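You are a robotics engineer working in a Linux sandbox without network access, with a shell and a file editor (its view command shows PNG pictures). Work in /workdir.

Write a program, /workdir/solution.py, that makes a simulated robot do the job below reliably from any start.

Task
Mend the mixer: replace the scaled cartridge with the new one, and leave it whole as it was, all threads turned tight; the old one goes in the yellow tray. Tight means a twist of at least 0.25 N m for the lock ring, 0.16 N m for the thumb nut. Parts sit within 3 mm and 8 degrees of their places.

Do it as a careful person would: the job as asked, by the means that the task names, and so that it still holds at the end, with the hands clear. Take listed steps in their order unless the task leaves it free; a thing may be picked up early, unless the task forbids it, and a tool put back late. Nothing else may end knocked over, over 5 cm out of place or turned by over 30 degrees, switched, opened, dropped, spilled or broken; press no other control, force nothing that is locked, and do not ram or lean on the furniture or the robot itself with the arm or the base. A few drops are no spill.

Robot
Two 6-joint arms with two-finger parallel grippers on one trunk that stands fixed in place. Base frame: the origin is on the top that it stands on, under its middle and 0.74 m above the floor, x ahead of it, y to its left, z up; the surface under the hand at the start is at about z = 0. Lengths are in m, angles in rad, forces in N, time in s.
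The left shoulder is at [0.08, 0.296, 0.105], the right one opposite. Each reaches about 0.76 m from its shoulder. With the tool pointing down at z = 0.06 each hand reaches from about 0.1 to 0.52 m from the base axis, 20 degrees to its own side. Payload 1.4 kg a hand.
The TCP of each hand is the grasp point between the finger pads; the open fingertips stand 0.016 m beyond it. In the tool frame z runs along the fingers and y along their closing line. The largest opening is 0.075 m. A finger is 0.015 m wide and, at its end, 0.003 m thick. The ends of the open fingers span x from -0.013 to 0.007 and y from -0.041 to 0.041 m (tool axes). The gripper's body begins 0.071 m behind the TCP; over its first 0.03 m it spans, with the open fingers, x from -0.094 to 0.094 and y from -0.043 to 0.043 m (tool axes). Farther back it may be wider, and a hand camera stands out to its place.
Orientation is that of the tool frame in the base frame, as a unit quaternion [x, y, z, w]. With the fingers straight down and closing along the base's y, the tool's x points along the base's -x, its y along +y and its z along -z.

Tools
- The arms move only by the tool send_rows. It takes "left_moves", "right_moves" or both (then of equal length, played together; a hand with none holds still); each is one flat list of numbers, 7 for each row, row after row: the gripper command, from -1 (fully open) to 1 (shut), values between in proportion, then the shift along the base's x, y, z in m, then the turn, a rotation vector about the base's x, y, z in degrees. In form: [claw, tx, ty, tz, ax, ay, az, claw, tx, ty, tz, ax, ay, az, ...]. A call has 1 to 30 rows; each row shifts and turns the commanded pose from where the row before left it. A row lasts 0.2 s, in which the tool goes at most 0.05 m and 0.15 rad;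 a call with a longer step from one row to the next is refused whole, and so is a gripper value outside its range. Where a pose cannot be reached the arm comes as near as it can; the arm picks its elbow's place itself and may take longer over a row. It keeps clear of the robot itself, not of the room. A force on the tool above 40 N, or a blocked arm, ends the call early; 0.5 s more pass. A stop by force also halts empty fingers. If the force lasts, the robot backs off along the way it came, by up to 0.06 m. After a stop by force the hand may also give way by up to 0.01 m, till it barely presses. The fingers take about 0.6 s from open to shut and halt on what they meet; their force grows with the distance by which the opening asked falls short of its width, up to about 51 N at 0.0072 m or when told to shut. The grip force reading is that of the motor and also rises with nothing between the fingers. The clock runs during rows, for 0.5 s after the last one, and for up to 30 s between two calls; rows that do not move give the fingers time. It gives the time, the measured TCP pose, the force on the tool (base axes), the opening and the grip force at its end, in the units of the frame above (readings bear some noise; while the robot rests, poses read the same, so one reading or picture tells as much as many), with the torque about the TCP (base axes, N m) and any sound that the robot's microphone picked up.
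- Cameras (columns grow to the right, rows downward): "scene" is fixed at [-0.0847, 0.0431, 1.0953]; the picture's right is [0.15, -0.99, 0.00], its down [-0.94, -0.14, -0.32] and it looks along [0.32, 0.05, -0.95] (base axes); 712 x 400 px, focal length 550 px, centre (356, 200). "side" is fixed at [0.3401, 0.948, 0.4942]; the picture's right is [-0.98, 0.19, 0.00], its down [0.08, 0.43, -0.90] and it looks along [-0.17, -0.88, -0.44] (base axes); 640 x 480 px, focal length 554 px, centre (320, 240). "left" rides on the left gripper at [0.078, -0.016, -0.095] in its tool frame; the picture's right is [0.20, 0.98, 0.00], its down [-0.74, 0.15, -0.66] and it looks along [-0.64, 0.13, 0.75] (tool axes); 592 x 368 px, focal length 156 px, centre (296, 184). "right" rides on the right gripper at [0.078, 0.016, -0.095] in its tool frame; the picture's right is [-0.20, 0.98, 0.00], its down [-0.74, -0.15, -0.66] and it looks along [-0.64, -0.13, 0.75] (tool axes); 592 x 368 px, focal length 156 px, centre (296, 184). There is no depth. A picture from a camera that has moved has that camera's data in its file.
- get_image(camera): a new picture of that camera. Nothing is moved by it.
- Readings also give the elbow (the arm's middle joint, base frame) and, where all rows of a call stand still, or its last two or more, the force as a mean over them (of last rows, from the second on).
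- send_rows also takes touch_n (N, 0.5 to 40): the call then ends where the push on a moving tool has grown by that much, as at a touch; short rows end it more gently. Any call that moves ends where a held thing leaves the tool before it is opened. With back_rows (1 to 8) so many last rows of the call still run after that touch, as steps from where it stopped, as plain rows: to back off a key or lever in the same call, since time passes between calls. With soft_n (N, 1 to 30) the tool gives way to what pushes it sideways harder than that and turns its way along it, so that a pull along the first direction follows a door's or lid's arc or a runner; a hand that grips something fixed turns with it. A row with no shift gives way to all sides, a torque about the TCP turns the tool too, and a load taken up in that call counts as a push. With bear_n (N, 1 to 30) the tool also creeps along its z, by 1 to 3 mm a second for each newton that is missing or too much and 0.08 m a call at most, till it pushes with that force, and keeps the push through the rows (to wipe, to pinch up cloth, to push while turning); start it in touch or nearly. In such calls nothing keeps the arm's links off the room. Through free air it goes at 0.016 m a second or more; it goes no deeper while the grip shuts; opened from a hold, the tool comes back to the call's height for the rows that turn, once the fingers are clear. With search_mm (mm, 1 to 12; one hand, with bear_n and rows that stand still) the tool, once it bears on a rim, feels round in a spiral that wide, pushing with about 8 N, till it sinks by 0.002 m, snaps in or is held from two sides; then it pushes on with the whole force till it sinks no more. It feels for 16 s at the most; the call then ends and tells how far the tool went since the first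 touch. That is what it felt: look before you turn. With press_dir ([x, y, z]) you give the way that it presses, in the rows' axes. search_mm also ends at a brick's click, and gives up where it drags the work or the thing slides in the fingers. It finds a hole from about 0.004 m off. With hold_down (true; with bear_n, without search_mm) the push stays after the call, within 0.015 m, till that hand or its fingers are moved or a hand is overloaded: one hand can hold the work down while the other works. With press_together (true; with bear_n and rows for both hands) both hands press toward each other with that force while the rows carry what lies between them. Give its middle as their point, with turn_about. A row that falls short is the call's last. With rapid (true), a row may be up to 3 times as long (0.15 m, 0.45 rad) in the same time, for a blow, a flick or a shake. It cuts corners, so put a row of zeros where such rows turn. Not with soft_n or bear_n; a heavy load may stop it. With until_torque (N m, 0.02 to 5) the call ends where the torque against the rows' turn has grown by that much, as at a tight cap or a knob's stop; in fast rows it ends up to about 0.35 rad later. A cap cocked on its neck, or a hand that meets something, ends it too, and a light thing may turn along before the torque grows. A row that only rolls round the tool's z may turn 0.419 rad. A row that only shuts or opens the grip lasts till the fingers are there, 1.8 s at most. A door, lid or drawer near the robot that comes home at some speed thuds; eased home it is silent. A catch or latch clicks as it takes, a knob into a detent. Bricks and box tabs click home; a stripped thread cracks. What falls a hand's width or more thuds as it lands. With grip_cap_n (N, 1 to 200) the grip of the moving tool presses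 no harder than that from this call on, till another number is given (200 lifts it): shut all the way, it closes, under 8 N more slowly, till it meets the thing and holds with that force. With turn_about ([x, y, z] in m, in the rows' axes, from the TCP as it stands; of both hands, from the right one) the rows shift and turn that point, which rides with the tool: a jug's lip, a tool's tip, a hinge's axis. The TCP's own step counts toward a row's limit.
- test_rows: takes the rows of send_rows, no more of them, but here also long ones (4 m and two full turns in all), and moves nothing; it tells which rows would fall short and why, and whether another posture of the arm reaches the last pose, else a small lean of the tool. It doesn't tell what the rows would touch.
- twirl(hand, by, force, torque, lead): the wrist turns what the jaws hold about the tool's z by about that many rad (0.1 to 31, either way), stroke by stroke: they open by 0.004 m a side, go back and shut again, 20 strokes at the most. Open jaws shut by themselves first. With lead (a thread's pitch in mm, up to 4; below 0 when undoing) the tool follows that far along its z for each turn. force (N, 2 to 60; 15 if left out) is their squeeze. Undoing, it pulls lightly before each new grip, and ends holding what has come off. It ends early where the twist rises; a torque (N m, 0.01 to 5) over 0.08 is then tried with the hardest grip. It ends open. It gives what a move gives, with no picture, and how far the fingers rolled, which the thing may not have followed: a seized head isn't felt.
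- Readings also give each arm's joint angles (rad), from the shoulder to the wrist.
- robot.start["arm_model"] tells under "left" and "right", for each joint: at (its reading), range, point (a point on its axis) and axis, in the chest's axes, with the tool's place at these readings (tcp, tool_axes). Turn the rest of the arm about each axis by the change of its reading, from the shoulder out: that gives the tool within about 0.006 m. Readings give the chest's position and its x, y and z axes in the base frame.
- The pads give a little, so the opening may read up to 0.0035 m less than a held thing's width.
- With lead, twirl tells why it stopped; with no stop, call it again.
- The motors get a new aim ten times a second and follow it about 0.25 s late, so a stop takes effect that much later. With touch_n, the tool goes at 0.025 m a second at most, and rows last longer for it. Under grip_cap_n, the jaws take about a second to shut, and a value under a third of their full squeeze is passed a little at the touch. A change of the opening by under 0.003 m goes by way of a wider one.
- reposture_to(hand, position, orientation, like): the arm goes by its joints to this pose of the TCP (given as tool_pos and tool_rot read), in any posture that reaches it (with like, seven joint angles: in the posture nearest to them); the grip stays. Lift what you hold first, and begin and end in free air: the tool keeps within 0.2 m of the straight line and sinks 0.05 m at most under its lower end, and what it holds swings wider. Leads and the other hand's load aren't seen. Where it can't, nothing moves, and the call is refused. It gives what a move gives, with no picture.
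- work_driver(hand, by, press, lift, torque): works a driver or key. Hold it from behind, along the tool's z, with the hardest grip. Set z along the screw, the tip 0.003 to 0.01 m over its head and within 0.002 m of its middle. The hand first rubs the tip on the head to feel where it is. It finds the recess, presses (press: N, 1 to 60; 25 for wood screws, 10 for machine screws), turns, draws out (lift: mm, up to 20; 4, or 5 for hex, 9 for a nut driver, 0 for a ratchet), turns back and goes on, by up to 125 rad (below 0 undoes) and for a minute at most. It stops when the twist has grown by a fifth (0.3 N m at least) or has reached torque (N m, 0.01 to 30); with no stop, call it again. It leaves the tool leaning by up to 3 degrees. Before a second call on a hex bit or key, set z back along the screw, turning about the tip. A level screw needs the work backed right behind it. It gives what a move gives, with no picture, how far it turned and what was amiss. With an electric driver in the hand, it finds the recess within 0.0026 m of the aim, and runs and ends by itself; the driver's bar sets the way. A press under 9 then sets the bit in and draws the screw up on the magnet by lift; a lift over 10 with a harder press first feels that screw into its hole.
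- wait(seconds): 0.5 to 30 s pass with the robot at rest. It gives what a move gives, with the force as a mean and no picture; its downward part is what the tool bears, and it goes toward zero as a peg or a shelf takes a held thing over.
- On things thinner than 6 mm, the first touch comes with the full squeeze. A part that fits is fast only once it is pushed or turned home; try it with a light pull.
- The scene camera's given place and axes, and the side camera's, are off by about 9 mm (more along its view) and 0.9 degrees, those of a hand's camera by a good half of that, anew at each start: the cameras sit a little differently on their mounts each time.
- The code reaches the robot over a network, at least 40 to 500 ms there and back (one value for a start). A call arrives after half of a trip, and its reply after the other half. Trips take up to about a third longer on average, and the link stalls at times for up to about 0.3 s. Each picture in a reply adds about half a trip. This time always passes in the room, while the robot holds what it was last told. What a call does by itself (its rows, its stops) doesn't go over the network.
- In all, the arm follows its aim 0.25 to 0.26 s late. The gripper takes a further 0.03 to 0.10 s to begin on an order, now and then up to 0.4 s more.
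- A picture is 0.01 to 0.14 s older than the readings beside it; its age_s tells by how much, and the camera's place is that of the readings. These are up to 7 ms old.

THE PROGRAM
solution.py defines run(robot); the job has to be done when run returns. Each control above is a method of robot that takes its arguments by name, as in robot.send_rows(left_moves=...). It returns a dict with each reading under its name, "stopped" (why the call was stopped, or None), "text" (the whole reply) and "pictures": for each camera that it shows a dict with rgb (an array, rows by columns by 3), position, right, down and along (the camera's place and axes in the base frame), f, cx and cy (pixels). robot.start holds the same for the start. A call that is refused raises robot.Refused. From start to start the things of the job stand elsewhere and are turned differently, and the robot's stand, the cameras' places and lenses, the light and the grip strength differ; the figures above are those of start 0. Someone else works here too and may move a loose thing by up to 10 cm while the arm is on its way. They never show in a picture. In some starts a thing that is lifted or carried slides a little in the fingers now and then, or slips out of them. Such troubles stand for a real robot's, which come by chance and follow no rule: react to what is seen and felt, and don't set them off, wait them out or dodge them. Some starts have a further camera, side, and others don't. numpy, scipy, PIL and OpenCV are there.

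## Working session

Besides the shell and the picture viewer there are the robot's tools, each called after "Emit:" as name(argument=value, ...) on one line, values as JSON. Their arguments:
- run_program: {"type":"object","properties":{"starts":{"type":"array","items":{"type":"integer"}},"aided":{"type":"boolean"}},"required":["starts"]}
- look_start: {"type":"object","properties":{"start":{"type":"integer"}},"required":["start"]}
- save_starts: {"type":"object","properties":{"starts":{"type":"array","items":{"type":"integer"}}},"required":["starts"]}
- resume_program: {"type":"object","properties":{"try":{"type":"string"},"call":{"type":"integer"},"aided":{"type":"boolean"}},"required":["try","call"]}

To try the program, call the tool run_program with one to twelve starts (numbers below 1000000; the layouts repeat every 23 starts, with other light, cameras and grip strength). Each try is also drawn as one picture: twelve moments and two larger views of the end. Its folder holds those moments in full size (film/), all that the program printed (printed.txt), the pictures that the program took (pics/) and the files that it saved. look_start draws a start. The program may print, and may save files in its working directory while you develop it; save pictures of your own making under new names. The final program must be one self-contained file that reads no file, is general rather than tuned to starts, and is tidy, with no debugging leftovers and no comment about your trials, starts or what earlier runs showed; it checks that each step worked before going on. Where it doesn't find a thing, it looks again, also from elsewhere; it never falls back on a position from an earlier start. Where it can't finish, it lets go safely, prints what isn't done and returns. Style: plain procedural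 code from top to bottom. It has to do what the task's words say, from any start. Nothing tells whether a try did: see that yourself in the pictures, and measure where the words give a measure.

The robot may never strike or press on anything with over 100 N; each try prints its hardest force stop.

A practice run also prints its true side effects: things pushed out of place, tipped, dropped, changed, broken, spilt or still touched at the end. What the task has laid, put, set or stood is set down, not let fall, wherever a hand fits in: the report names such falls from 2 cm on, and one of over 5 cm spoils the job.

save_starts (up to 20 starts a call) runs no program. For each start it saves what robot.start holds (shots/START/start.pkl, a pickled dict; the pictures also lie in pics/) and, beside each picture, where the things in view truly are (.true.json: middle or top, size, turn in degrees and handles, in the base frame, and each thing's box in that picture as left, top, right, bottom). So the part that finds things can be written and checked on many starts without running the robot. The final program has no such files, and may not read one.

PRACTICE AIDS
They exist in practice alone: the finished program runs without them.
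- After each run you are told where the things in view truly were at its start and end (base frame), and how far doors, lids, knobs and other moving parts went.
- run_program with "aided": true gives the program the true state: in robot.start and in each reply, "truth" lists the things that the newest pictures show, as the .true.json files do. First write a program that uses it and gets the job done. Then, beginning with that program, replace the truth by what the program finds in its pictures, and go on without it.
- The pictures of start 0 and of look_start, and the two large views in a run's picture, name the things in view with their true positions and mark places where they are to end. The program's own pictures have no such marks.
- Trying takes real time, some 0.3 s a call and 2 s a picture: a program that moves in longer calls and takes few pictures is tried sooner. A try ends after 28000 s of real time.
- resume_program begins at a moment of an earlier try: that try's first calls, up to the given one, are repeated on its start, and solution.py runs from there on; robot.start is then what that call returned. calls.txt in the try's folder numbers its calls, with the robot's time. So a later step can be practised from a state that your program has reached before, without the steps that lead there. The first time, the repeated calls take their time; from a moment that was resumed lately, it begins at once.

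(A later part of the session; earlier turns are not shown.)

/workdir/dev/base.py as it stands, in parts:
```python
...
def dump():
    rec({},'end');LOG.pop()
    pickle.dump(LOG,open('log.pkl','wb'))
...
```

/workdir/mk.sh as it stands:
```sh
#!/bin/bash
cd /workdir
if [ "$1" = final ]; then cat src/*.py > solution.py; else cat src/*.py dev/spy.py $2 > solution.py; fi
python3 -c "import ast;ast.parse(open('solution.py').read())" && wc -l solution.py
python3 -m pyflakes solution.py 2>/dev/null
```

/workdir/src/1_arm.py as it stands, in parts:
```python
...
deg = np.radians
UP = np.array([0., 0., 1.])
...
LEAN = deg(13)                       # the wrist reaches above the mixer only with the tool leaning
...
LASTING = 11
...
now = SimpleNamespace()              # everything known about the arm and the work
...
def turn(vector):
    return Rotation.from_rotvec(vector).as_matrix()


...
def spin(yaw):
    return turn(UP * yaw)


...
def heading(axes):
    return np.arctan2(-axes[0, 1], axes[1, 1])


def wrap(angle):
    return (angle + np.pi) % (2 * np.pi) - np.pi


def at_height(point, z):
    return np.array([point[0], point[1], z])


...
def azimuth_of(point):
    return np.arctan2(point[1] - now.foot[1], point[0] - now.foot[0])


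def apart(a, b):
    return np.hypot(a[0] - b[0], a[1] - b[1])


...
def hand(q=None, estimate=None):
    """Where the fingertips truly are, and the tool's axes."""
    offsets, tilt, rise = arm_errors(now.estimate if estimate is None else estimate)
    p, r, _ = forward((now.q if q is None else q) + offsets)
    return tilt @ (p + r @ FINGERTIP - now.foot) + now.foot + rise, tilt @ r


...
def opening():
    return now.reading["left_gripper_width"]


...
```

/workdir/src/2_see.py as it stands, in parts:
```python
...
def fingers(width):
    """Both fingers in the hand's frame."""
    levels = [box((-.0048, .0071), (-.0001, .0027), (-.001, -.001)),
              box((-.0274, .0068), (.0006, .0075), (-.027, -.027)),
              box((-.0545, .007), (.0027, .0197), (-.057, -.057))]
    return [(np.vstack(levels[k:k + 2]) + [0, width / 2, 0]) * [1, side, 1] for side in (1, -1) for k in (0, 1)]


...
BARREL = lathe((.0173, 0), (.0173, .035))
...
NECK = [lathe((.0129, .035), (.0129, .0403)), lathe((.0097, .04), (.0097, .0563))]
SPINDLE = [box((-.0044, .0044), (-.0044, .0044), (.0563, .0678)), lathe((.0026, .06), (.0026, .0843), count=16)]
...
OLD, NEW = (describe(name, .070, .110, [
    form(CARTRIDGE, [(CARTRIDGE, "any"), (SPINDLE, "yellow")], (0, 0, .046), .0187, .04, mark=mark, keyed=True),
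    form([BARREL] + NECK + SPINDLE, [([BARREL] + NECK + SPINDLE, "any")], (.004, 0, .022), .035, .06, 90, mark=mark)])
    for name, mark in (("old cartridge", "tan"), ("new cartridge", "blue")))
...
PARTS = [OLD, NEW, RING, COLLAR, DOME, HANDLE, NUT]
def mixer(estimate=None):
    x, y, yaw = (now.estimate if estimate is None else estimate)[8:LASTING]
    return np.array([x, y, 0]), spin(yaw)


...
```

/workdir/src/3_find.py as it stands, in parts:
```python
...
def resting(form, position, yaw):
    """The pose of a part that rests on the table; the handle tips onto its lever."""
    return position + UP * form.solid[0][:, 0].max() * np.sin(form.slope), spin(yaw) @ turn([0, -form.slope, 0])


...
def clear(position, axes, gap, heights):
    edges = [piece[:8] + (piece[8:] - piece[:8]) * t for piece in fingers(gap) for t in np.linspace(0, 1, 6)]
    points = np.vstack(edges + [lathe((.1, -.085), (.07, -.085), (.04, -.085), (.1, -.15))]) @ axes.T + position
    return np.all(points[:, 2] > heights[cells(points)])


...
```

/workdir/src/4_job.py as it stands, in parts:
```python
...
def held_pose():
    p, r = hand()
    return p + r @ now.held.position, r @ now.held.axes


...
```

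```bash
cd /workdir && cat src/4_job.py
```

```text
# ---------------------------------------------------------------- holding parts

def close_on(part, squeeze=FULL_GRIP, wider=.003):
    grip(0, squeeze)
    return -.003 < opening() - part.form.width < wider


def hold(part, position, axes):
    """Note that the fingers have a part that has this pose."""
    p, r = hand()
    if not part.form.keyed:
        axes = spin(heading(r))
    now.held = SimpleNamespace(part=part, width=opening(), position=r.T @ (position - p) * [1, 0, 1],
                               axes=r.T @ axes, turn=wrap(heading(r) - heading(axes)))
    part.place = None


def holding(position, axes):
    """The pose of the hand that gives the held part this pose."""
    r = axes @ now.held.axes.T
    return position - r @ now.held.position, r


def held_pose():
    p, r = hand()
    return p + r @ now.held.position, r @ now.held.axes


def let_go(gap):
    now.held = None
    relax()
    grip(gap)
    rise()


def set_down(position, axes, move=travel):
    """Lower the held part until it stands, and leave it there."""
    part, (p, r) = now.held.part, holding(position, axes)
    move(p + UP * .014, r)
    if not press_down(p, r):
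        raise Stuck(f"there is nothing to set the {part.name} on")
    position, axes = held_pose()
    part.place = position, axes if part.form.keyed else np.eye(3)
    let_go(part.form.gap)


def park(yaw=0):
    """Set the held part on a free spot, turned as nearly as can be by `yaw` from the line to the arm."""
    form = now.held.part.form
    yaw = (np.clip(wrap(yaw + now.held.turn), -deg(100), deg(100)) if form.keyed else 0) - now.held.turn
    spot = free_spot(np.vstack(form.solid) @ spin(yaw).T)
    set_down(*resting(form, spot, azimuth_of(spot) + yaw))


def feel_table(fit, position, axes):
    """Touch the table beside a part. That tells its height, which pictures confuse with its distance."""
    if press_down(position, axes):
        relax()
        p, r = hand()
        height = (np.vstack(fingers(opening())) @ r.T + p)[:, 2].min() - .0015
        gain = fit.covariance[2] / (fit.covariance[2, 2] + .0004 ** 2)
        fit.x, fit.covariance = fit.x + gain * (height - fit.x[2]), fit.covariance - np.outer(gain, fit.covariance[2])


def reach_for(part, fit):
    """Bring the open fingers around a part, watching it. Gives the grip, or None if the part has gone."""
    form, (yaw, lean) = part.form, choose_grip(part)

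    def pose(height=0):
        position, axes = resting(form, fit.x[:3], fit.x[3])
        return position + axes @ form.grip + UP * height, axes @ tool_axes(yaw, lean)

    swivel(*pose(top(form.solid) + .015 - form.grip[2]))
    fit = track(fit, take_picture())
    if not fit:
        return None
    go(*pose(.003), .008)
    if top(form.solid) < .05:
        feel_table(fit, *pose())
    nudge(*pose())
    fit = track(fit, take_picture())
    if not fit:
        return None
    adopt(part, fit)
    return yaw, lean


def pick_up(part):
    """Take a part from the table. True if the grip suits what is to be done with it."""
    for _ in range(3):
        rise()
        grip(part.form.gap)
        fit = inspect(part, [part.form])
        chosen = fit and reach_for(part, fit)
        if chosen and close_on(part):
            hold(part, *part.place)
            rise()
            return awkwardness(part, *chosen) < UNFIT
        grip(part.form.gap)
    raise Mishap(f"the {part.name} cannot be picked up")


def fetch(part):
    """Take a part from the table, moving it to a better spot first if need be."""
    for _ in range(3):
        if pick_up(part):
            return
        park(-azimuth_of(mixer()[0]) * (part is NEW))
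    raise Mishap(f"there is no good grip on the {part.name}")


# ---------------------------------------------------------------- standing up what has fallen over

def tip_upright():
    """Turn the held part as far as the wrist can, then pinch it lightly and roll it upright on the table."""
    part, up = now.held.part, now.held.axes[:, 2]
    way = np.sign(-up[0])
    lean, roll = way * deg(35), -way * deg(80)
    r, pad = tool_axes(roll, lean), np.array([0, 0, -.004])
    points = (np.vstack(placed(part.form.solid, now.held.position, now.held.axes)) - pad) @ r.T
    left = part.form.tilt - np.arccos((r @ up)[2]) - deg(12)
    steps = int(left / deg(6)) + 1
    step, path = turn(-way * r[:, 1] * left / steps), [-UP * points[:, 2].min() - r @ pad]
    for _ in range(steps):
        edge = points[points[:, 2].argmin()]
        path.append(path[-1] + edge - step @ edge - UP * .003 / steps)
        points = points @ step.T
    path = np.array(path) - at_height((path[0] + path[-1]) / 2, 0)
    spot = free_spot(np.vstack([path, path[-1] + points]))
    axes = spin(azimuth_of(spot))
    path, r = path @ axes.T + spot, axes @ r
    travel(path[0] + UP * .014, r)
    press_down(path[0], r)
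    now.held, part.place = None, (at_height(path[-1], 0), np.eye(3))
    grip(0, 5)
    path += UP * (hand()[0][2] - path[0][2] - .002)
    follow(through((point, r) for point in path))
    let_go(FULL_OPENING)


def stand_up(part):
    """Find a part that may have fallen over, and leave it upright."""
    for _ in range(6):
        grip(FULL_OPENING)
        if inspect(part, part.forms):
            if not part.form.tilt:
                return
            fetch(part)
            tip_upright()
    raise Stuck(f"the {part.name} cannot be stood up")


# ---------------------------------------------------------------- working on the mixer

def centre(pose, tries=3):
    """Bring the hand to the pose that pose() gives, correcting by looks at the plate."""
    for _ in range(tries):
        locate()
        if apart(hand()[0], pose()[0]) < .0007 and abs(hand()[0][2] - pose()[0][2]) < .0015:
            return
        nudge(*pose())


def in_mixer(height, yaw=0):
    base, axes = mixer()
    return base + UP * height, axes @ spin(yaw)


def rest_height(part):
    """The height of a part in the mixer before it is screwed down."""
    return part.seat + (part.thread.length if part.thread else 0)


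def handle_turn():
    found, blueness = bearing([(look(), in_mixer(HANDLE.seat - .003)[0])], (DOTS[0] + DOTS[0].mean(0)) / 2)
    return wrap(found - heading(mixer()[1])) if blueness > .04 else 0


def grip_in_place(part, lean=LEAN, loose=False):
    """Grip a part on the mixer; a loose one may sit higher or askew. False if it is not there."""
    def seat():
        position, axes = in_mixer(rest_height(part), yaw)
        return position, axes @ turn([0, -DROOP * (part is HANDLE), 0])

    def pose(height):
        position, axes = seat()
        return position + axes @ part.form.grip + UP * height, axes @ tool_axes(roll, lean)

    yaw, roll = 0, 0 if part is HANDLE else azimuth_of(mixer()[0]) - heading(mixer()[1])
    grip(FULL_OPENING if loose else part.form.gap)
    travel(*pose(.03))
    locate()
    if part is HANDLE:
        yaw = np.clip(handle_turn(), -1, 1)
        go(*pose(.03))
    go(*pose(0), .008)
    centre(lambda: pose(0), 2)
    if close_on(part, wider=.02 if loose else .003):
        hold(part, *seat())
    return bool(now.held)


def lift_off():
    p, r = hand()
    go(p + UP * .02, r, .004)
    rise()


def comes_off():
    """Pull lightly at what the fingers have; if it stays, ease back."""
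    (p, r), width = hand(), opening()
    go(p + UP * .011, r, .006)
    if hand()[0][2] > p[2] + .005 and opening() > width - .003:
        return True
    if opening() > width - .003:
        go(p, r, .006)
    return False


def regrip(part, height, yaw, squeeze):
    """Open, turn the wrist back and grip a threaded part anew. Gives the point to turn about."""
    def point():
        return in_mixer(height)[0] + part.form.grip

    for _ in range(2):
        follow([part.form.gap] + arc(point(), heading(hand()[1]), yaw))
        centre(lambda: (point(), tool_axes(yaw)), 1)
        if close_on(part, squeeze):
            return point()
    part.place = mixer()
    now.fitted.remove(part)
    raise Mishap(f"the {part.name} is not on its thread")


def unscrew(part):
    thread, middle = part.thread, azimuth_of(mixer()[0])
    first, last = middle - thread.swing, middle + thread.swing
    grip(part.form.gap)
    travel(in_mixer(part.seat + .02)[0] + part.form.grip, tool_axes(middle))
    locate()
    go(in_mixer(part.seat)[0] + part.form.grip, tool_axes(middle), .008)
    for turned in np.arange(0, 2 * thread.angle, 2 * thread.swing):
        height = part.seat + thread.length * min(turned / thread.angle, 1)
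        follow(arc(regrip(part, height, first, FULL_GRIP), first, last))
        lift = in_mixer(height)[0] - hand()[0]
        if turned > thread.angle / 2 and comes_off():
            return hold(part, hand()[0] + lift, np.eye(3))
    raise Stuck(f"the {part.name} does not come off")


def take_off(part, lean=LEAN):
    if part.thread:
        unscrew(part)
    elif not grip_in_place(part, lean):
        raise Mishap(f"the {part.name} is not between the fingers")
    now.fitted.remove(part)
    lift_off()


def find_slot():
    """Turn the cartridge to and fro under a light push until its lug drops into the slot."""
    position, axes = held_pose()
    for yaw in deg([4, -4, 8, -8, 13, -13, 20, -20]):
        p, r = holding(position - UP * .007, spin(yaw) @ axes)
        go(p, r)
        if held_pose()[0][2] < position[2] - .002:
            press_down(p, r, p[2] - .012)
            return


def takes_thread(part):
    """Give the held part its first turn, and try it with a light pull."""
    held, now.held = now.held, None
    first = heading(hand()[1])
    follow(arc(hand()[0] - UP * .002, first, first - 2 * part.thread.swing))
    relax()
    loose = comes_off()
    now.held = held
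    check_hold()
    return not loose


def is_seated(part):
    """Whether the held part, which has come to a stop, is in its place; it is helped over the last bit."""
    def excess():
        return held_pose()[0][2] - rest_height(part)

    if part is NEW and .002 < excess() < .014:
        find_slot()
    if excess() < .008:
        press_down(*hand(), hand()[0][2] - .015, .014 if part is DOME else .009)
    relax()
    if part.thread:
        return excess() < .008 and takes_thread(part)
    return excess() < .0045


def lower_into_place(part):
    """Lower the held part onto its seat, trying a little to each side if it stops short."""
    yaw = 0 if part.form.keyed else azimuth_of(mixer()[0]) - heading(mixer()[1])
    yaw += part.thread.swing if part.thread else 0

    def pose(height):
        position, axes = holding(*in_mixer(height, yaw))
        return position + spin(heading(axes)) @ [*shift, 0], axes

    shift, above = (0, 0), TRAVEL_HEIGHT - part.form.grip[2]
    travel(*pose(above))
    centre(lambda: pose(above - .012), 2)
    for shift in .0018 * np.array([(0, 0), (-1, 0), (1, 0), (0, 1), (0, -1), (-2, 0), (2, 0)]):
        go(*pose(part.entry), .006)
        centre(lambda: pose(part.entry))
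        press_down(*pose(part.seat), pose(part.seat - .012)[0][2])
        if is_seated(part):
            return
        p, r = hand()
        go(at_height(p, max(p[2], pose(part.entry)[0][2]) + .006), r, .005)
    raise Mishap(f"the {part.name} does not go into its place")


def screw_down(part):
    """Turn a part down with a light grip that slips when it is snug, then tighten it with a hard one."""
    thread, middle = part.thread, azimuth_of(mixer()[0])
    first, last = middle + thread.swing, middle - thread.swing
    yaw, turned, idle = last, 2 * thread.swing, []
    while len(idle) < 6 or twist() < np.median(idle) + thread.snug:
        if turned > 1.6 * thread.angle:
            raise Stuck(f"the {part.name} does not come tight")
        if yaw < last + .01:
            yaw = first
            point = regrip(part, part.seat + thread.length * max(1 - turned / thread.angle, 0), yaw, thread.clutch)
        step = min(yaw - last, deg(40))
        follow(arc(point - UP * .001, yaw, yaw - step))
        yaw, turned = yaw - step, turned + step
        idle.append(twist())
    for _ in range(3):
        relax()
        point = regrip(part, part.seat, middle + deg(25), FULL_GRIP)
        for yaw in np.arange(middle + deg(23), last, -deg(2)):
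            follow(through([(point, tool_axes(yaw))]))
            if twist() > np.median(idle) + thread.tight:
                return
    raise Stuck(f"the {part.name} does not come tight")


def snap_home():
    """Press on the dome's top if it has not yet snapped on."""
    point, axes = in_mixer(DOME.seat + top(DOME_SHAPE))[0], tool_axes(azimuth_of(mixer()[0]))
    if "snap" not in now.heard:
        grip(.028)
        travel(point + UP * .012, axes)
        press_down(point, axes, point[2] - .006, .016)
        relax()
        if "snap" not in now.heard and hand()[0][2] > point[2] + .003:
            raise Mishap("the cover dome does not snap on")


# ---------------------------------------------------------------- the job

def remove(part):
    if part in now.fitted:
        take_off(part)
        park()


def discard(part):
    """Take the old cartridge out and stand it in the tray."""
    find_tray()
    now.tray_lean = lean_for_tray()
    if part in now.fitted:
        take_off(part, now.tray_lean)
    else:
        fetch(part)
    for _ in range(4):
        before = now.tray[0]
        axes = spin(azimuth_of(before) - now.held.turn)
        travel(*holding(before + UP * .04, axes))
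        if not see_tray():
            find_tray()
        elif apart(now.tray[0], before) < .03:
            return set_down((before + now.tray[0]) / 2 + UP * .004, axes, go)
    raise Mishap("the yellow tray is not where it was seen")


def put_on(part):
    fetch(part)
    now.heard = ""
    lower_into_place(part)
    now.held = None
    if part is DOME:
        let_go(part.form.gap)
        snap_home()
    now.fitted.append(part)
    if part.thread:
        screw_down(part)
    let_go(part.form.gap)


def straighten(part):
    """Turn the handle back over the spout if tightening the nut has dragged it along."""
    for _ in range(3):
        travel(in_mixer(TRAVEL_HEIGHT)[0] + mixer()[1] @ at_height(part.form.grip, 0), tool_axes(heading(mixer()[1])))
        locate()
        if abs(handle_turn()) < deg(4.5):
            return
        if grip_in_place(part):
            go(*holding(held_pose()[0], spin(heading(mixer()[1]) - heading(held_pose()[1])) @ held_pose()[1]))
        let_go(part.form.gap)
    raise Stuck("the handle does not stay over the spout")


def recover(part):
    """After a mishap, leave the part upright on the table, unless it is still in its place."""
    if not now.held:
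        at_mixer = apart(hand()[0], mixer()[0]) < .06
        let_go(FULL_OPENING)
        if part in now.fitted:
            return
        if at_mixer and not part.form.tilt:
            part.place = at_height(hand()[0], 0), np.eye(3)
            if not grip_in_place(part, loose=True):
                let_go(FULL_OPENING)
    if now.held:
        lift_off()
        park()
    stand_up(part)


def persist(step, part):
    for attempt in range(8):
        try:
            if attempt:
                recover(part)
            return step(part)
        except Mishap as mishap:
            print(f"Mishap: {mishap}.")
    raise Stuck(f"too many mishaps with the {part.name}")


def get_ready(robot):
    vars(now).update(robot=robot, estimate=ESTIMATE_START.copy(), covariance=np.diag(ESTIMATE_SPREAD ** 2),
                     mount=np.zeros(6), friction=np.array([.006, .012, .015, .013, .01, .01]),
                     claw=-1., squeeze=FULL_GRIP, held=None, heard="", tray=None, tray_lean=LEAN,
                     fitted=[OLD, RING, COLLAR, DOME, HANDLE, NUT])
    for part in PARTS:
        part.form, part.place = part.forms[0], None
    read_model(robot.start)
    note_reading(robot.start)
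    now.aim = now.q


def look_around():
    p, r = hand()
    go(at_height(p, .2), tool_axes(heading(r), deg(20)), .012)
    relax()
    reposture("right", [.2, -.44, .22], tool_axes(deg(-45), deg(20)))
    for azimuth in deg([70, 90, 50]):
        travel(*station(azimuth))
        if calibrate_camera():
            break
    find_mixer()


def withdraw():
    """Put down whatever is still held, and move the open hand clear."""
    with suppress(Stuck, now.robot.Refused):
        if now.held:
            park()
    with suppress(Stuck, now.robot.Refused):
        if now.held:
            now.held = None
            press_down(*hand())
        let_go(FULL_OPENING)
        travel(*station(deg(70)))


def run(robot):
    steps = [(remove, part) for part in (NUT, HANDLE, DOME, COLLAR, RING)] + [(discard, OLD)]
    steps += [(put_on, part) for part in (NEW, RING, COLLAR, DOME, HANDLE, NUT)] + [(straighten, HANDLE)]
    get_ready(robot)
    try:
        look_around()
        while steps:
            persist(*steps[0])
            steps.pop(0)
        print("The mixer is mended.")
    except (Stuck, robot.Refused) as trouble:
        print(f"Stopped: {trouble}.")
        print("Not done:", ", ".join(f"{step.__name__.replace('_', ' ')} the {part.name}" for step, part in steps))
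    withdraw()
```

```bash
cd /workdir && cat dev/spy.py && echo ------- && cat tools/L.py && echo ------- && cat dev/mock.py && echo ------ && cat tools/drops.py
```

```text
# ---- development logger
import copy, functools, pickle, traceback, time as _time
_LOG, _T, _DEPTH = [], {}, [0]
_NAMES = {"old cartridge": "scaled cartridge", "handle": "mixer handle"}
_CENTRE = {"old cartridge": [-.00135, 0, .043], "new cartridge": [-.00135, 0, .043], "lock ring": [0, 0, .008], "limit collar": [0, 0, .0045],
           "cover dome": [0, 0, .0165], "handle": [-.032, 0, .01], "thumb nut": [0, 0, .008]}
_mm = lambda v: str(np.round(np.array(v, float) * 1000, 1).tolist()).replace(" ", "")


def _state():
    return copy.deepcopy(({k: v for k, v in vars(now).items() if k not in ("robot", "reading", "heard")}, PARTS))


class _Spy:
    def __init__(self, robot):
        self._r, self.start, self.Refused, self.n = robot, robot.start, robot.Refused, 0
        for t in robot.start.get("truth", []): _T[t["name"]] = t

    def __getattr__(self, name):
        def call(**kw):
            before = _state()
            stack = [f.name for f in traceback.extract_stack()[:-1] if f.name in globals() and not f.name.startswith("_")]
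            try: r = getattr(self._r, name)(**kw)
            except self.Refused as e:
                _say("REFUSED", name, e); raise
            self.n += 1
            d = {k: v for k, v in r.items() if k != "pictures"}
            d.update(n=self.n, call=name, kw=kw, before=before, stack=stack)
            for cam, p in r.get("pictures", {}).items():
                d["picture"] = {**p, "rgb": cv2.imencode(".png", np.asarray(p["rgb"]))[1].tobytes()}
                d["reading"] = {k: v for k, v in now.reading.items() if k not in ("pictures", "truth")}
            _LOG.append(d)
            for t in r.get("truth", []): _T[t["name"]] = dict(t, n=self.n)
            extra = [l for l in r["text"].split("\n") if l and not l.startswith(("t:", "left_", "right_", "chest", "left joints", "right joints"))]
            if name == "send_rows" and (extra or r["stopped"]): _say("!!", stack[-4:], r["stopped"], str(extra)[:300])
            return r
        return call


def _say(*a):
    with open("trace.txt", "a") as f:
        print("%4d %s" % (getattr(getattr(now, "robot", None), "n", 0), " " * _DEPTH[0]), *a, file=f)
    if a[0] in ("recover", "REFUSED"): print(now.robot.n, *a)


def _true(part):
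    return _T.get(_NAMES.get(part.name, part.name))


def _err(part, position, axes):
    t = _true(part)
    if not t: return "-"
    c = position + axes @ _CENTRE[part.name]
    m = _T.get("_m")
    if m is not None and apart(c, mixer()[0]) < .05: c = c - mixer()[0] + m
    return "true-est %s yaw %.0f tilt %s age %d" % (_mm((t["centre"] - c) @ spin(heading(hand()[1]))), np.degrees(wrap(deg(t["yaw"] + 90) - heading(axes))) * part.keyed, t["tilt"], now.robot.n - t.get("n", 0))


def _held():
    return ("HELD " + _err(now.held.part, *held_pose())) if now.held else ""


def _wrap(name, after=None, enter=False):
    f = globals()[name]

    @functools.wraps(f)
    def _g(*a, **k):
        if enter:
            _say(name, getattr(a[0], "name", "") if a else "", "t=%.0f" % now.reading["t"] if hasattr(now, "reading") else ""); _DEPTH[0] += 1
        try: r = f(*a, **k)
        finally: _DEPTH[0] -= enter
        if after: _say(name, after(r, *a))
        return r
    globals()[name] = _g


def _rel():
    return _mm((hand()[0] - mixer()[0]) @ spin(heading(hand()[1])))


_fit = lambda r, part, *a: "none" if not r else "%s n=%d share %.2f x %s size %.3f %s" % (part.name, r.count, r.share, _mm(r.x[:3]), r.x[4], _err(part, *resting(part, r.x[:3], r.x[3])))
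_F = {}
_fo = fit_outline
def fit_outline(*a):
    _F["f"] = _fo(*a); return _F["f"]
for _n in ("take_off", "put_on", "park", "discard", "pick_up", "lower_into_place", "screw_down", "find_mixer", "wiggle", "check_place", "recover", "stand_up", "turn_over"):
    if _n in globals(): _wrap(_n, enter=True)
_wrap("calibrate_camera", lambda r: "%s %s share %.2f" % (r, _mm(now.mount), _F["f"].share))
_wrap("locate", lambda r, *a: "%s%d %.2f hand %s play %s %s" % ("" if r else "FAILED ", _F["f"].count, _F["f"].share, _rel(), np.round(now.estimate[LASTING:] * 1000).astype(int).tolist(), _held()))
_wrap("find_mixer", lambda r: "%s friction %s" % (_mm(now.estimate[:LASTING]), _mm(now.friction)))
_wrap("search", _fit); _wrap("track", _fit)
_wrap("bearing", lambda r, *a: "%.0f blue %.2f true %s" % (np.degrees(r[0]), r[1], [(np.degrees(wrap(deg(_T[k]["yaw"] + 90))).round()) for k in ("new cartridge", "mixer handle") if k in _T]))
_wrap("choose_grip", lambda r, part: "%s roll %.0f" % (np.degrees(r).round(), np.degrees(wrap(heading(part.place[1]) + r[0] - azimuth_of(part.place[0])))))
_wrap("close_on", lambda r, part, *a: "%s w %.4f f %.0f hand %s" % (r, opening(), now.reading["left_gripper_force"], _rel() if apart(hand()[0], mixer()[0]) < .05 else _mm(hand()[0])))
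_wrap("press_down", lambda r, *a: "%s z %.1f F %s %s" % (r, 1000 * held_pose()[0][2] if now.held else 1000 * hand()[0][2], now.reading["left_ft_force"], _held()))
_wrap("comes_off", lambda r, part: "%s %s" % (r, _true(part) and _true(part)["centre"]))
_wrap("let_go", lambda r: str([(k[:9], t["centre"], t["yaw"], t["tilt"]) for k, t in _T.items() if k[0] != "_" and "centre" in t and _T.get("_last") == k]))
_wrap("free_spot", lambda r, part: _mm(r)); _wrap("see_tray", lambda r: "%s true %s" % (r is not None and _mm(r), _T.get("scrap tray", {}).get("centre")))
_wrap("screw_down", lambda r, part: "Tz %s" % [d["left_ft_torque"][2] for d in _LOG if d["stack"][-3:-1] == ["screw_down", "follow"] and d["before"][0]["fitted"][-1].name == part.name])
_hold = hold
def hold(part, *a):
    _T["_last"] = _NAMES.get(part.name, part.name); _hold(part, *a)
_run = run
def run(robot):
    spy = _Spy(robot)
    if "thumb nut" in _T: _T["_m"] = at_height(_T["thumb nut"]["centre"], 0).round(2)
    t0 = _time.time()
    try: _run(spy)
    except Exception: print(traceback.format_exc()[-700:])
    finally:
        _say("end t=%.0f real %.0f cpu %.0f friction %s est %s" % (now.reading["t"], _time.time() - t0, _time.process_time(), _mm(now.friction), _mm(now.estimate[:LASTING])))
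        pickle.dump(dict(start={k: v for k, v in robot.start.items() if k != "pictures"}, log=_LOG, end=_state()), open("log.pkl", "wb"))
-------
"""exec(open('tools/L.py').read()); L=load('024_start6'); pic=at(L,n) restores state before call n"""
import glob,pickle,copy,sys,os
for _f in sorted(glob.glob('/workdir/src/*.py')):exec(open(_f).read())
np.set_printoptions(precision=4,suppress=True,linewidth=200)
def load(name):
    d=pickle.load(open(f'/workdir/runs/{name}/log.pkl','rb'));d['name']=name
    d['by']={c['n']:c for c in d['log']};return d
def truth(L,n):
    T={t['name']:t for t in L['start'].get('truth',[])}
    for c in L['log'][:n]:
        for t in c.get('truth',[]):T[t['name']]=t
    return T
def raw(c):return cv2.imdecode(np.frombuffer(c['picture']['rgb'],np.uint8),1)
def picture_of(c):
    p=c['picture'];return SimpleNamespace(rgb=balanced(raw(c)),f=p['f'],centre=np.array([p['cx'],p['cy']])-.5)
def at(L,n,after=False):
    global take_picture
    c=L['by'][n]
    st,parts=copy.deepcopy((L['by'][n+1]['before'] if n+1 in L['by'] else L['end']) if after else c['before'])
    byname={p.name:p for p in PARTS}
    for p in parts:byname[p.name].place=p.place
    st['fitted']=[byname[p.name] for p in st['fitted']]
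    if st.get('held'):st['held'].part=byname[st['held'].part.name]
    vars(now).clear();vars(now).update(st)
    rd=[d for d in L['log'][:n-(not after)] if 'left_tool_pos' in d]
    now.reading=rd[-1] if rd else L['start']
    if 'picture' in c:
        pic=picture_of(c);take_picture=lambda:pic;return pic
def pics(L,*words):return [c['n'] for c in L['log'] if 'picture' in c and all(w in c['stack'] for w in words)]
def draw(c,shapes=(),view=None,zoom=2,crop=None,text=''):
    im=cv2.resize(raw(c)[...,::-1],None,fx=zoom,fy=zoom,interpolation=cv2.INTER_CUBIC)
    for k,sh in enumerate(shapes):
        for piece in sh:
            px=(project(view,in_front(view,piece))+.5)*zoom-.5
            if len(px):cv2.polylines(im,[cv2.convexHull(np.round(px*16).astype(np.int32))],True,[(0,0,255),(255,0,255),(0,255,255),(255,255,0)][k%4],1,cv2.LINE_AA,4)
    if crop:x,y,w,h=[int(v*zoom) for v in crop];x=max(0,x);y=max(0,y);im=im[y:y+h,x:x+w]
    im=im.copy();cv2.putText(im,f"{c['n']} {text}",(4,16),0,.5,(255,255,255),1);return im
def mont(ims,cols,path):
    h=max(i.shape[0] for i in ims);w=max(i.shape[1] for i in ims);rows=-(-len(ims)//cols);o=np.zeros((rows*h,cols*w,3),np.uint8)
    for k,i in enumerate(ims):o[k//cols*h:k//cols*h+i.shape[0],k%cols*w:k%cols*w+i.shape[1]]=i
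    cv2.imwrite(path,o)
def calls(L,a,b):
    for c in L['log'][a-1:b]:
        at(L,c['n'],True);T={t['name']:(t.get('centre'),t.get('yaw'),t.get('tilt')) for t in c.get('truth',[])}
        print(c['n'],'/'.join(c['stack'][2:-1])[-50:],c['call'][:4],len(c['kw'].get('left_moves',[]))//7,(hand()[0]*1000).round(1),'w',c.get('left_gripper_width'),c.get('left_gripper_force'),'F',c.get('left_ft_force'),c.get('left_ft_torque'),c.get('stopped') or '',[l for l in c['text'].split('\n') if 'heard' in l],*[T.get(k) for k in WATCH])
WATCH=[]
def mcalls(L,a,b,name):
    """hand/held relative to the mixer axis (world axes), mm"""
    m=np.round([t for t in L['start']['truth'] if t['name']=='cover dome'][0]['centre'],2)*[1,1,0]
    for c in L['log'][a-1:b]:
        at(L,c['n'],True);t=truth(L,c['n'])[name];p=held_pose()[0] if now.held else hand()[0]
        print(c['n'],'/'.join(c['stack'][3:-1])[-34:].ljust(34),'est',((p-mixer()[0])*1000).round(1),'true',((t['centre']-m)*1000).round(),t['yaw'],t['tilt'],'aim-q',((now.aim-now.q)*1000).round().astype(int),'F',c.get('left_ft_force'),c.get('left_ft_torque',[0,0,''])[2],[l for l in c['text'].split('\n') if 'heard' in l] or '')
-------
import sys,glob,pickle,traceback,json
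for f in sorted(glob.glob('/workdir/src/*.py')):exec(open(f).read())
S=int(sys.argv[1]);start=pickle.load(open(f'/workdir/shots/{S}/start.pkl','rb'));T={}
for f in glob.glob(f'/workdir/shots/{S}/**/*.true.json',recursive=True):
    d=json.load(open(f))
    for t in (d if isinstance(d,list) else d.get('things',d.get('truth',[]))): T[t['name']]=t
def frames():
    f=sys._getframe();o={}
    while f:o.setdefault(f.f_code.co_name,f.f_locals);f=f.f_back
    return o
class R:
    class Refused(Exception):pass
    def __init__(s):s.start=start;s.aim=None;s.t=0;s.w=.075;s.n=0;s.trace=[];s.pics=0
    def reply(s,q):
        p,r,_=forward(q);F=frames();tz=0
        if 'screw_down' in F:
            L=F['screw_down'];tz=.6 if 'height' in L and L['turned']>L['thread'].angle else .1
        s.n+=1
        return {'t':s.t,'left_tool_pos':p,'left_tool_rot':Rotation.from_matrix(r).as_quat(),'left_joint angles':np.insert(q,2,0),'left_gripper_width':s.w,'left_gripper_force':0,'left_ft_torque':[0,0,tz],'left_ft_force':[0,0,0],'text':'','stopped':None}
    def reposture_to(s,hand,position,orientation,like=None):
        if hand=='left':s.aim=inverse(np.array(position),Rotation.from_quat(orientation).as_matrix(),now.q)
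        d=s.aim-now.q if hand=='left' else 0
        return s.reply(now.q+np.sign(d)*np.maximum(np.abs(d)-now.friction,0))
    def send_rows(s,left_moves,grip_cap_n,**k):
        if s.aim is None:s.aim=now.q
        p,r,_=forward(s.aim);q=now.q;F=frames();rows=np.reshape(left_moves,(-1,7));assert len(rows)<=30
        for row in rows:
            assert np.linalg.norm(row[1:4])<=.05 and np.linalg.norm(deg(row[4:]))<=.15
            p=p+row[1:4];r=turn(deg(row[4:]))@r;s.aim=inverse(p,r,s.aim);s.t+=.2
            if np.linalg.norm(forward(s.aim)[0]-p)>1e-3 or (s.aim<now.limits[0]).any() or (s.aim>now.limits[1]).any():print('UNREACH',[k for k in F][1:7],s.aim.round(2))
            d=s.aim-q;q=q+np.sign(d)*np.maximum(np.abs(d)-now.friction,0);s.trace.append(hand(q)[0])
            w=(1-row[0])/2*.075;s.w=w if w>.001 else F['close_on']['part'].width if 'close_on' in F else s.w
        s.t+=.7
        if now.held:
            part=now.held.part;hp,hr=hand(q);z=(hp+hr@now.held.position)[2]
            floor=0 if apart(hp,mixer()[0])>.05 else part.seat+(part.thread.length if part.thread else 0)
            if z<floor and 'press_down' in F:q=joints_for(hp+UP*(floor-z),hr,q)
        if 'comes_off' in F and F['unscrew']['turned']<F['unscrew']['thread'].angle:q=now.q
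        return s.reply(q)
def take_picture():
    rob.pics+=1;return SimpleNamespace(rgb=np.ones((368,592,3),np.float32),f=156,centre=np.array([295.5,183.5]))
def fit_outline(scene,start,cov,reaches):
    scene(start);return SimpleNamespace(x=np.array(start),covariance=cov,count=99,share=.9)
_pk=peaks
def peaks(scores,count):
    F=frames()
    if 'search' in F:
        part=F['search']['part'];pl=part.place or (np.array(T['new cartridge']['centre']),np.eye(3))
        yield 1,at_height(pl[0],0),int(round(np.degrees(heading(pl[1]))/10))%36*(part is HANDLE)
    else:yield 1,at_height(T['cover dome']['centre'],0),8
def see_tray():take_picture();return at_height(T['scrap tray']['centre'],0)
_b=bearing;first=[1]
def bearing(s,m):
    _b(s,m);p=len(m)==8
    if not p:return 0,1
    return (deg(T['new cartridge']['yaw']+90) if not hasattr(NEW,'y') else NEW.y),1
_sd=set_down
def set_down(p,a,*m):
    part=now.held.part;_sd(p,a,*m);part.y=heading(a);print('  down',part.name,p.round(2),part.place[0].round(3),round(np.degrees(heading(a))),end=';')
_cg=choose_grip
def choose_grip(part):
    o=_cg(part)
    if part is NEW:print(' grip',np.degrees(o).round(),end=';')
    return o
rob=R();run(rob);print(S,'calls',rob.n,'pics',rob.pics,'t',round(rob.t))
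------
exec(open('/workdir/tools/L.py').read())
NM={"old cartridge": "scaled cartridge", "handle": "mixer handle"}
for name in sorted(os.path.basename(os.path.dirname(p)) for a in sys.argv[1:] for p in glob.glob(f'/workdir/runs/{a}*/log.pkl')):
    L=load(name);log=L['log']
    for i,c in enumerate(log):
        if c.get('stopped') and 'left the tool' in c['stopped'] and c['before'][0].get('held'):
            part=c['before'][0]['held'].part
            j=i
            while j>0 and 'close_on' not in log[j]['stack']:j-=1
            at(L,c['n']);now.q=inverse(np.array(c['left_tool_pos']),Rotation.from_quat(c['left_tool_rot']).as_matrix(),now.q)
            k=NM.get(part.name,part.name);ts=[t for d in log[i:i+8] for t in d.get('truth',[]) if t['name']==k]
            t=ts[-1] if ts else None
            print(name,c['n'],part.name,'/'.join(c['stack'][2:-2]),'hand-mixer',((hand()[0]-mixer()[0])*1000).round(),'lands',t and ((t['centre']-mixer()[0])*1000).round(),t and t['tilt'])
```

```bash
cd /workdir && cp dev/spy.py dev/spy_old.py && cp tools/L.py tools/L_old.py && cat > dev/spy.py <<'EOF'

# ---- development logger
import copy, functools, pickle, traceback, time as _time
_LOG, _T, _DEPTH = [], {}, [0]
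_NAMES = {"old cartridge": "scaled cartridge", "handle": "mixer handle"}
_CENTRE = {"old cartridge": [-.00135, 0, .043], "new cartridge": [-.00135, 0, .043], "lock ring": [0, 0, .008], "limit collar": [0, 0, .0045],
           "cover dome": [0, 0, .0165], "handle": [-.032, 0, .01], "thumb nut": [0, 0, .008]}
_mm = lambda v: str(np.round(np.array(v, float) * 1000, 1).tolist()).replace(" ", "")
_idx = lambda part: [f is part.form for f in part.forms].index(True)


def _state():
    s = {k: v for k, v in vars(now).items() if k not in ("robot", "reading", "heard", "fitted", "held")}
    s["fitted"] = [p.name for p in now.fitted]
    s["held"] = now.held and dict(vars(now.held), part=now.held.part.name)
    return copy.deepcopy((s, {p.name: (_idx(p), p.place) for p in PARTS}))


def _restore(state):
    s, parts = copy.deepcopy(state)
    by = {p.name: p for p in PARTS}
    for name, (k, place) in parts.items(): by[name].form, by[name].place = by[name].forms[k], place
    s["fitted"] = [by[n] for n in s["fitted"]]
    s["held"] = s["held"] and SimpleNamespace(**dict(s["held"], part=by[s["held"]["part"]]))
    vars(now).update(s)


class _Spy:
    def __init__(self, robot):
        self._r, self.start, self.Refused, self.n = robot, robot.start, robot.Refused, 0
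        for t in robot.start.get("truth", []): _T[t["name"]] = t

    def __getattr__(self, name):
        def call(**kw):
            before = _state()
            stack = [f.name for f in traceback.extract_stack()[:-1] if f.name in globals() and not f.name.startswith("_")]
            try: r = getattr(self._r, name)(**kw)
            except self.Refused as e:
                _say("REFUSED", name, stack[-4:], e); raise
            self.n += 1
            d = {k: v for k, v in r.items() if k != "pictures"}
            d.update(n=self.n, call=name, kw=kw, before=before, stack=stack)
            for cam, p in r.get("pictures", {}).items():
                d["picture"] = {**p, "rgb": cv2.imencode(".png", np.asarray(p["rgb"]))[1].tobytes()}
            _LOG.append(d)
            for t in r.get("truth", []): _T[t["name"]] = dict(t, n=self.n)
            extra = [l for l in r["text"].split("\n") if l and not l.startswith(("t:", "left_", "right_", "chest", "left joints", "right joints"))]
            if name == "send_rows" and (extra or r["stopped"]) or r.get("stopped"): _say("!!", stack[-4:], r["stopped"], str(extra)[:300])
            return r
        return call


def _say(*a):
    with open("trace.txt", "a") as f:
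        print("%4d %s" % (getattr(getattr(now, "robot", None), "n", 0), " " * _DEPTH[0]), *a, file=f)


def _true(part):
    return _T.get(_NAMES.get(part.name, part.name))


def _middle(part, form):
    axes = turn([0, form.tilt, 0])
    whole = np.vstack(part.forms[0].solid if form.tilt == 0 or part not in (OLD, NEW) else [BARREL] + NECK + SPINDLE)
    return axes @ _CENTRE[part.name] - UP * (whole @ axes.T)[:, 2].min()


def _err(part, position, axes, form=None):
    t = _true(part)
    if not t: return "-"
    form = form or part.form
    c = position + axes @ _middle(part, form)
    m = _T.get("_m")
    if m is not None and apart(c, mixer()[0]) < .05: c = c - mixer()[0] + m
    return "true-est %s yaw %.0f tilt %s age %d" % (_mm((t["centre"] - c) @ spin(heading(hand()[1]))), np.degrees(wrap(deg(t["yaw"] + 90) - heading(axes))) * form.keyed, t["tilt"], now.robot.n - t.get("n", 0))


def _held():
    return ("HELD " + _err(now.held.part, *held_pose())) if now.held else ""


def _wrap(name, after=None, enter=False):
    f = globals()[name]

    @functools.wraps(f)
    def _g(*a, **k):
        if enter:
            _say(name, getattr(a[0], "name", "") if a else "", "t=%.0f" % now.reading["t"] if hasattr(now, "reading") else ""); _DEPTH[0] += 1
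        try: r = f(*a, **k)
        except Stuck as e:
            if not hasattr(e, "said"): e.said = True; _say("RAISE", type(e).__name__, e)
            raise
        finally: _DEPTH[0] -= enter
        if after: _say(name, after(r, *a))
        return r
    globals()[name] = _g


def _rel():
    return _mm((hand()[0] - mixer()[0]) @ spin(heading(hand()[1])))


def _fit(r):
    if not r: return "none"
    part = next(p for p in PARTS if any(f is r.form for f in p.forms))
    return "%s/%.0f n=%d share %.2f score %.2f x %s size %.3f %s" % (part.name, np.degrees(r.form.tilt), r.count, r.share, r.score, _mm(r.x[:3]), r.x[4], _err(part, *resting(r.form, r.x[:3], r.x[3]), r.form))


def _where(part):
    t = _true(part)
    return "%s %s yaw %s tilt %s age %d" % (part.name, t["centre"], t["yaw"], t["tilt"], now.robot.n - t.get("n", 0)) if t else ""


_F = {}
_fo = fit_outline
def fit_outline(*a):
    _F["f"] = _fo(*a); return _F["f"]
for _n in ("remove", "put_on", "park", "discard", "pick_up", "lower_into_place", "screw_down", "find_mixer", "find_slot", "recover", "stand_up", "tip_upright", "straighten", "withdraw"):
    if _n in globals(): _wrap(_n, enter=True)
_wrap("calibrate_camera", lambda r: "%s %s share %.2f" % (r, _mm(now.mount), _F["f"].share))
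_wrap("locate", lambda r, *a: "%s%d %.2f hand %s play %s %s" % ("" if r else "FAILED ", _F["f"].count, _F["f"].share, _rel(), np.round(now.estimate[LASTING:] * 1000).astype(int).tolist(), _held()))
_wrap("find_mixer", lambda r: "%s friction %s" % (_mm(now.estimate[:LASTING]), _mm(now.friction)))
_wrap("search", lambda r, *a: _fit(r) + (" rank %.2f" % r.rank if r else " %s/%.0f" % (a[0].name, np.degrees(a[1].tilt))))
_wrap("track", lambda r, *a: _fit(r))
_wrap("inspect", lambda r, *a: _fit(r))
_wrap("feel_table", lambda r, fit, *a: "z %.1f lowest %.1f %s" % (1000 * fit.x[2], 1000 * (np.vstack(fingers(opening())) @ hand()[1].T + hand()[0])[:, 2].min(), _fit(fit)))
_wrap("hold", lambda r, *a: "%s %s" % (_mm(now.held.position), _held()))
_wrap("bearing", lambda r, *a: "%.0f blue %.2f true %s" % (np.degrees(r[0]), r[1], [float(np.degrees(wrap(deg(_T[k]["yaw"] + 90))).round()) for k in ("new cartridge", "mixer handle") if k in _T]))
_wrap("choose_grip", lambda r, part: "%s roll %.0f" % (np.degrees(r).round(), np.degrees(wrap(heading(part.place[1]) + r[0] - azimuth_of(part.place[0])))))
_wrap("close_on", lambda r, part, *a: "%s w %.4f f %.0f hand %s" % (r, opening(), now.reading["left_gripper_force"], _rel() if apart(hand()[0], mixer()[0]) < .05 else _mm(hand()[0])))
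_wrap("press_down", lambda r, *a: "%s z %.1f F %s %s" % (r, 1000 * held_pose()[0][2] if now.held else 1000 * hand()[0][2], now.reading["left_ft_force"], _held()))
_wrap("comes_off", lambda r: "%s %s" % (r, _where(_T["_last"]) if "_last" in _T else ""))
_wrap("is_seated", lambda r, part: "%s %s" % (r, _where(part)))
_wrap("let_go", lambda r, *a: _where(_T["_last"]) if "_last" in _T else "")
_wrap("free_spot", lambda r, *a: _mm(r))
_wrap("see_tray", lambda r: "%s true %s" % (r and _mm(now.tray[0]), _T.get("scrap tray", {}).get("centre")))
_wrap("screw_down", lambda r, part: "Tz %s" % [d["left_ft_torque"][2] for d in _LOG if d["stack"][-3:-1] == ["screw_down", "follow"] and d["before"][0]["fitted"][-1] == part.name])
_persist = persist
def persist(step, part):
    _T["_last"] = part; return _persist(step, part)
_run = run
def run(robot):
    spy = _Spy(robot)
    if "thumb nut" in _T: _T["_m"] = at_height(_T["thumb nut"]["centre"], 0).round(2)
    t0 = _time.time()
    try: _run(spy)
    except Exception: print(traceback.format_exc()[-900:])
    finally:
        _say("end t=%.0f real %.0f cpu %.0f friction %s est %s" % (now.reading["t"], _time.time() - t0, _time.process_time(), _mm(now.friction), _mm(now.estimate[:LASTING])))
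        pickle.dump(dict(start={k: v for k, v in robot.start.items() if k != "pictures"}, log=_LOG, end=_state()), open("log.pkl", "wb"))
EOF
python3 - <<'EOF'
s=open('/workdir/tools/L.py').read()
a=s.index("    st,parts=copy.deepcopy(");b=s.index("    rd=[d for d in")
s=s[:a]+'''    st,parts=copy.deepcopy((L['by'][n+1]['before'] if n+1 in L['by'] else L['end']) if after else c['before'])
    by={p.name:p for p in PARTS}
    if isinstance(parts,dict):
        for name,(k,place) in parts.items():by[name].form,by[name].place=by[name].forms[k],place
        st['fitted']=[by[n_] for n_ in st['fitted']]
        st['held']=st['held'] and SimpleNamespace(**dict(st['held'],part=by[st['held']['part']]))
    else:
        for p in parts:by[p.name].place=p.place;by[p.name].form=by[p.name].forms[0]
        st['fitted']=[by[p.name] for p in st['fitted']]
        if st.get('held'):st['held'].part=by[st['held'].part.name]
        st['tray']=None;st['tray_lean']=LEAN
    vars(now).clear();vars(now).update(st)
'''+s[b:]
open('/workdir/tools/L.py','w').write(s)
s=open('/workdir/tools/drops.py').read()
s=s.replace("part=c['before'][0]['held'].part","h=c['before'][0]['held'];part=[p for p in PARTS if p.name==(h['part'] if isinstance(h,dict) else h.part.name)][0]")
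open('/workdir/tools/drops.py','w').write(s)
EOF
./mk.sh final; ./mk.sh dev
```

```text
1482 solution.py
1632 solution.py
```

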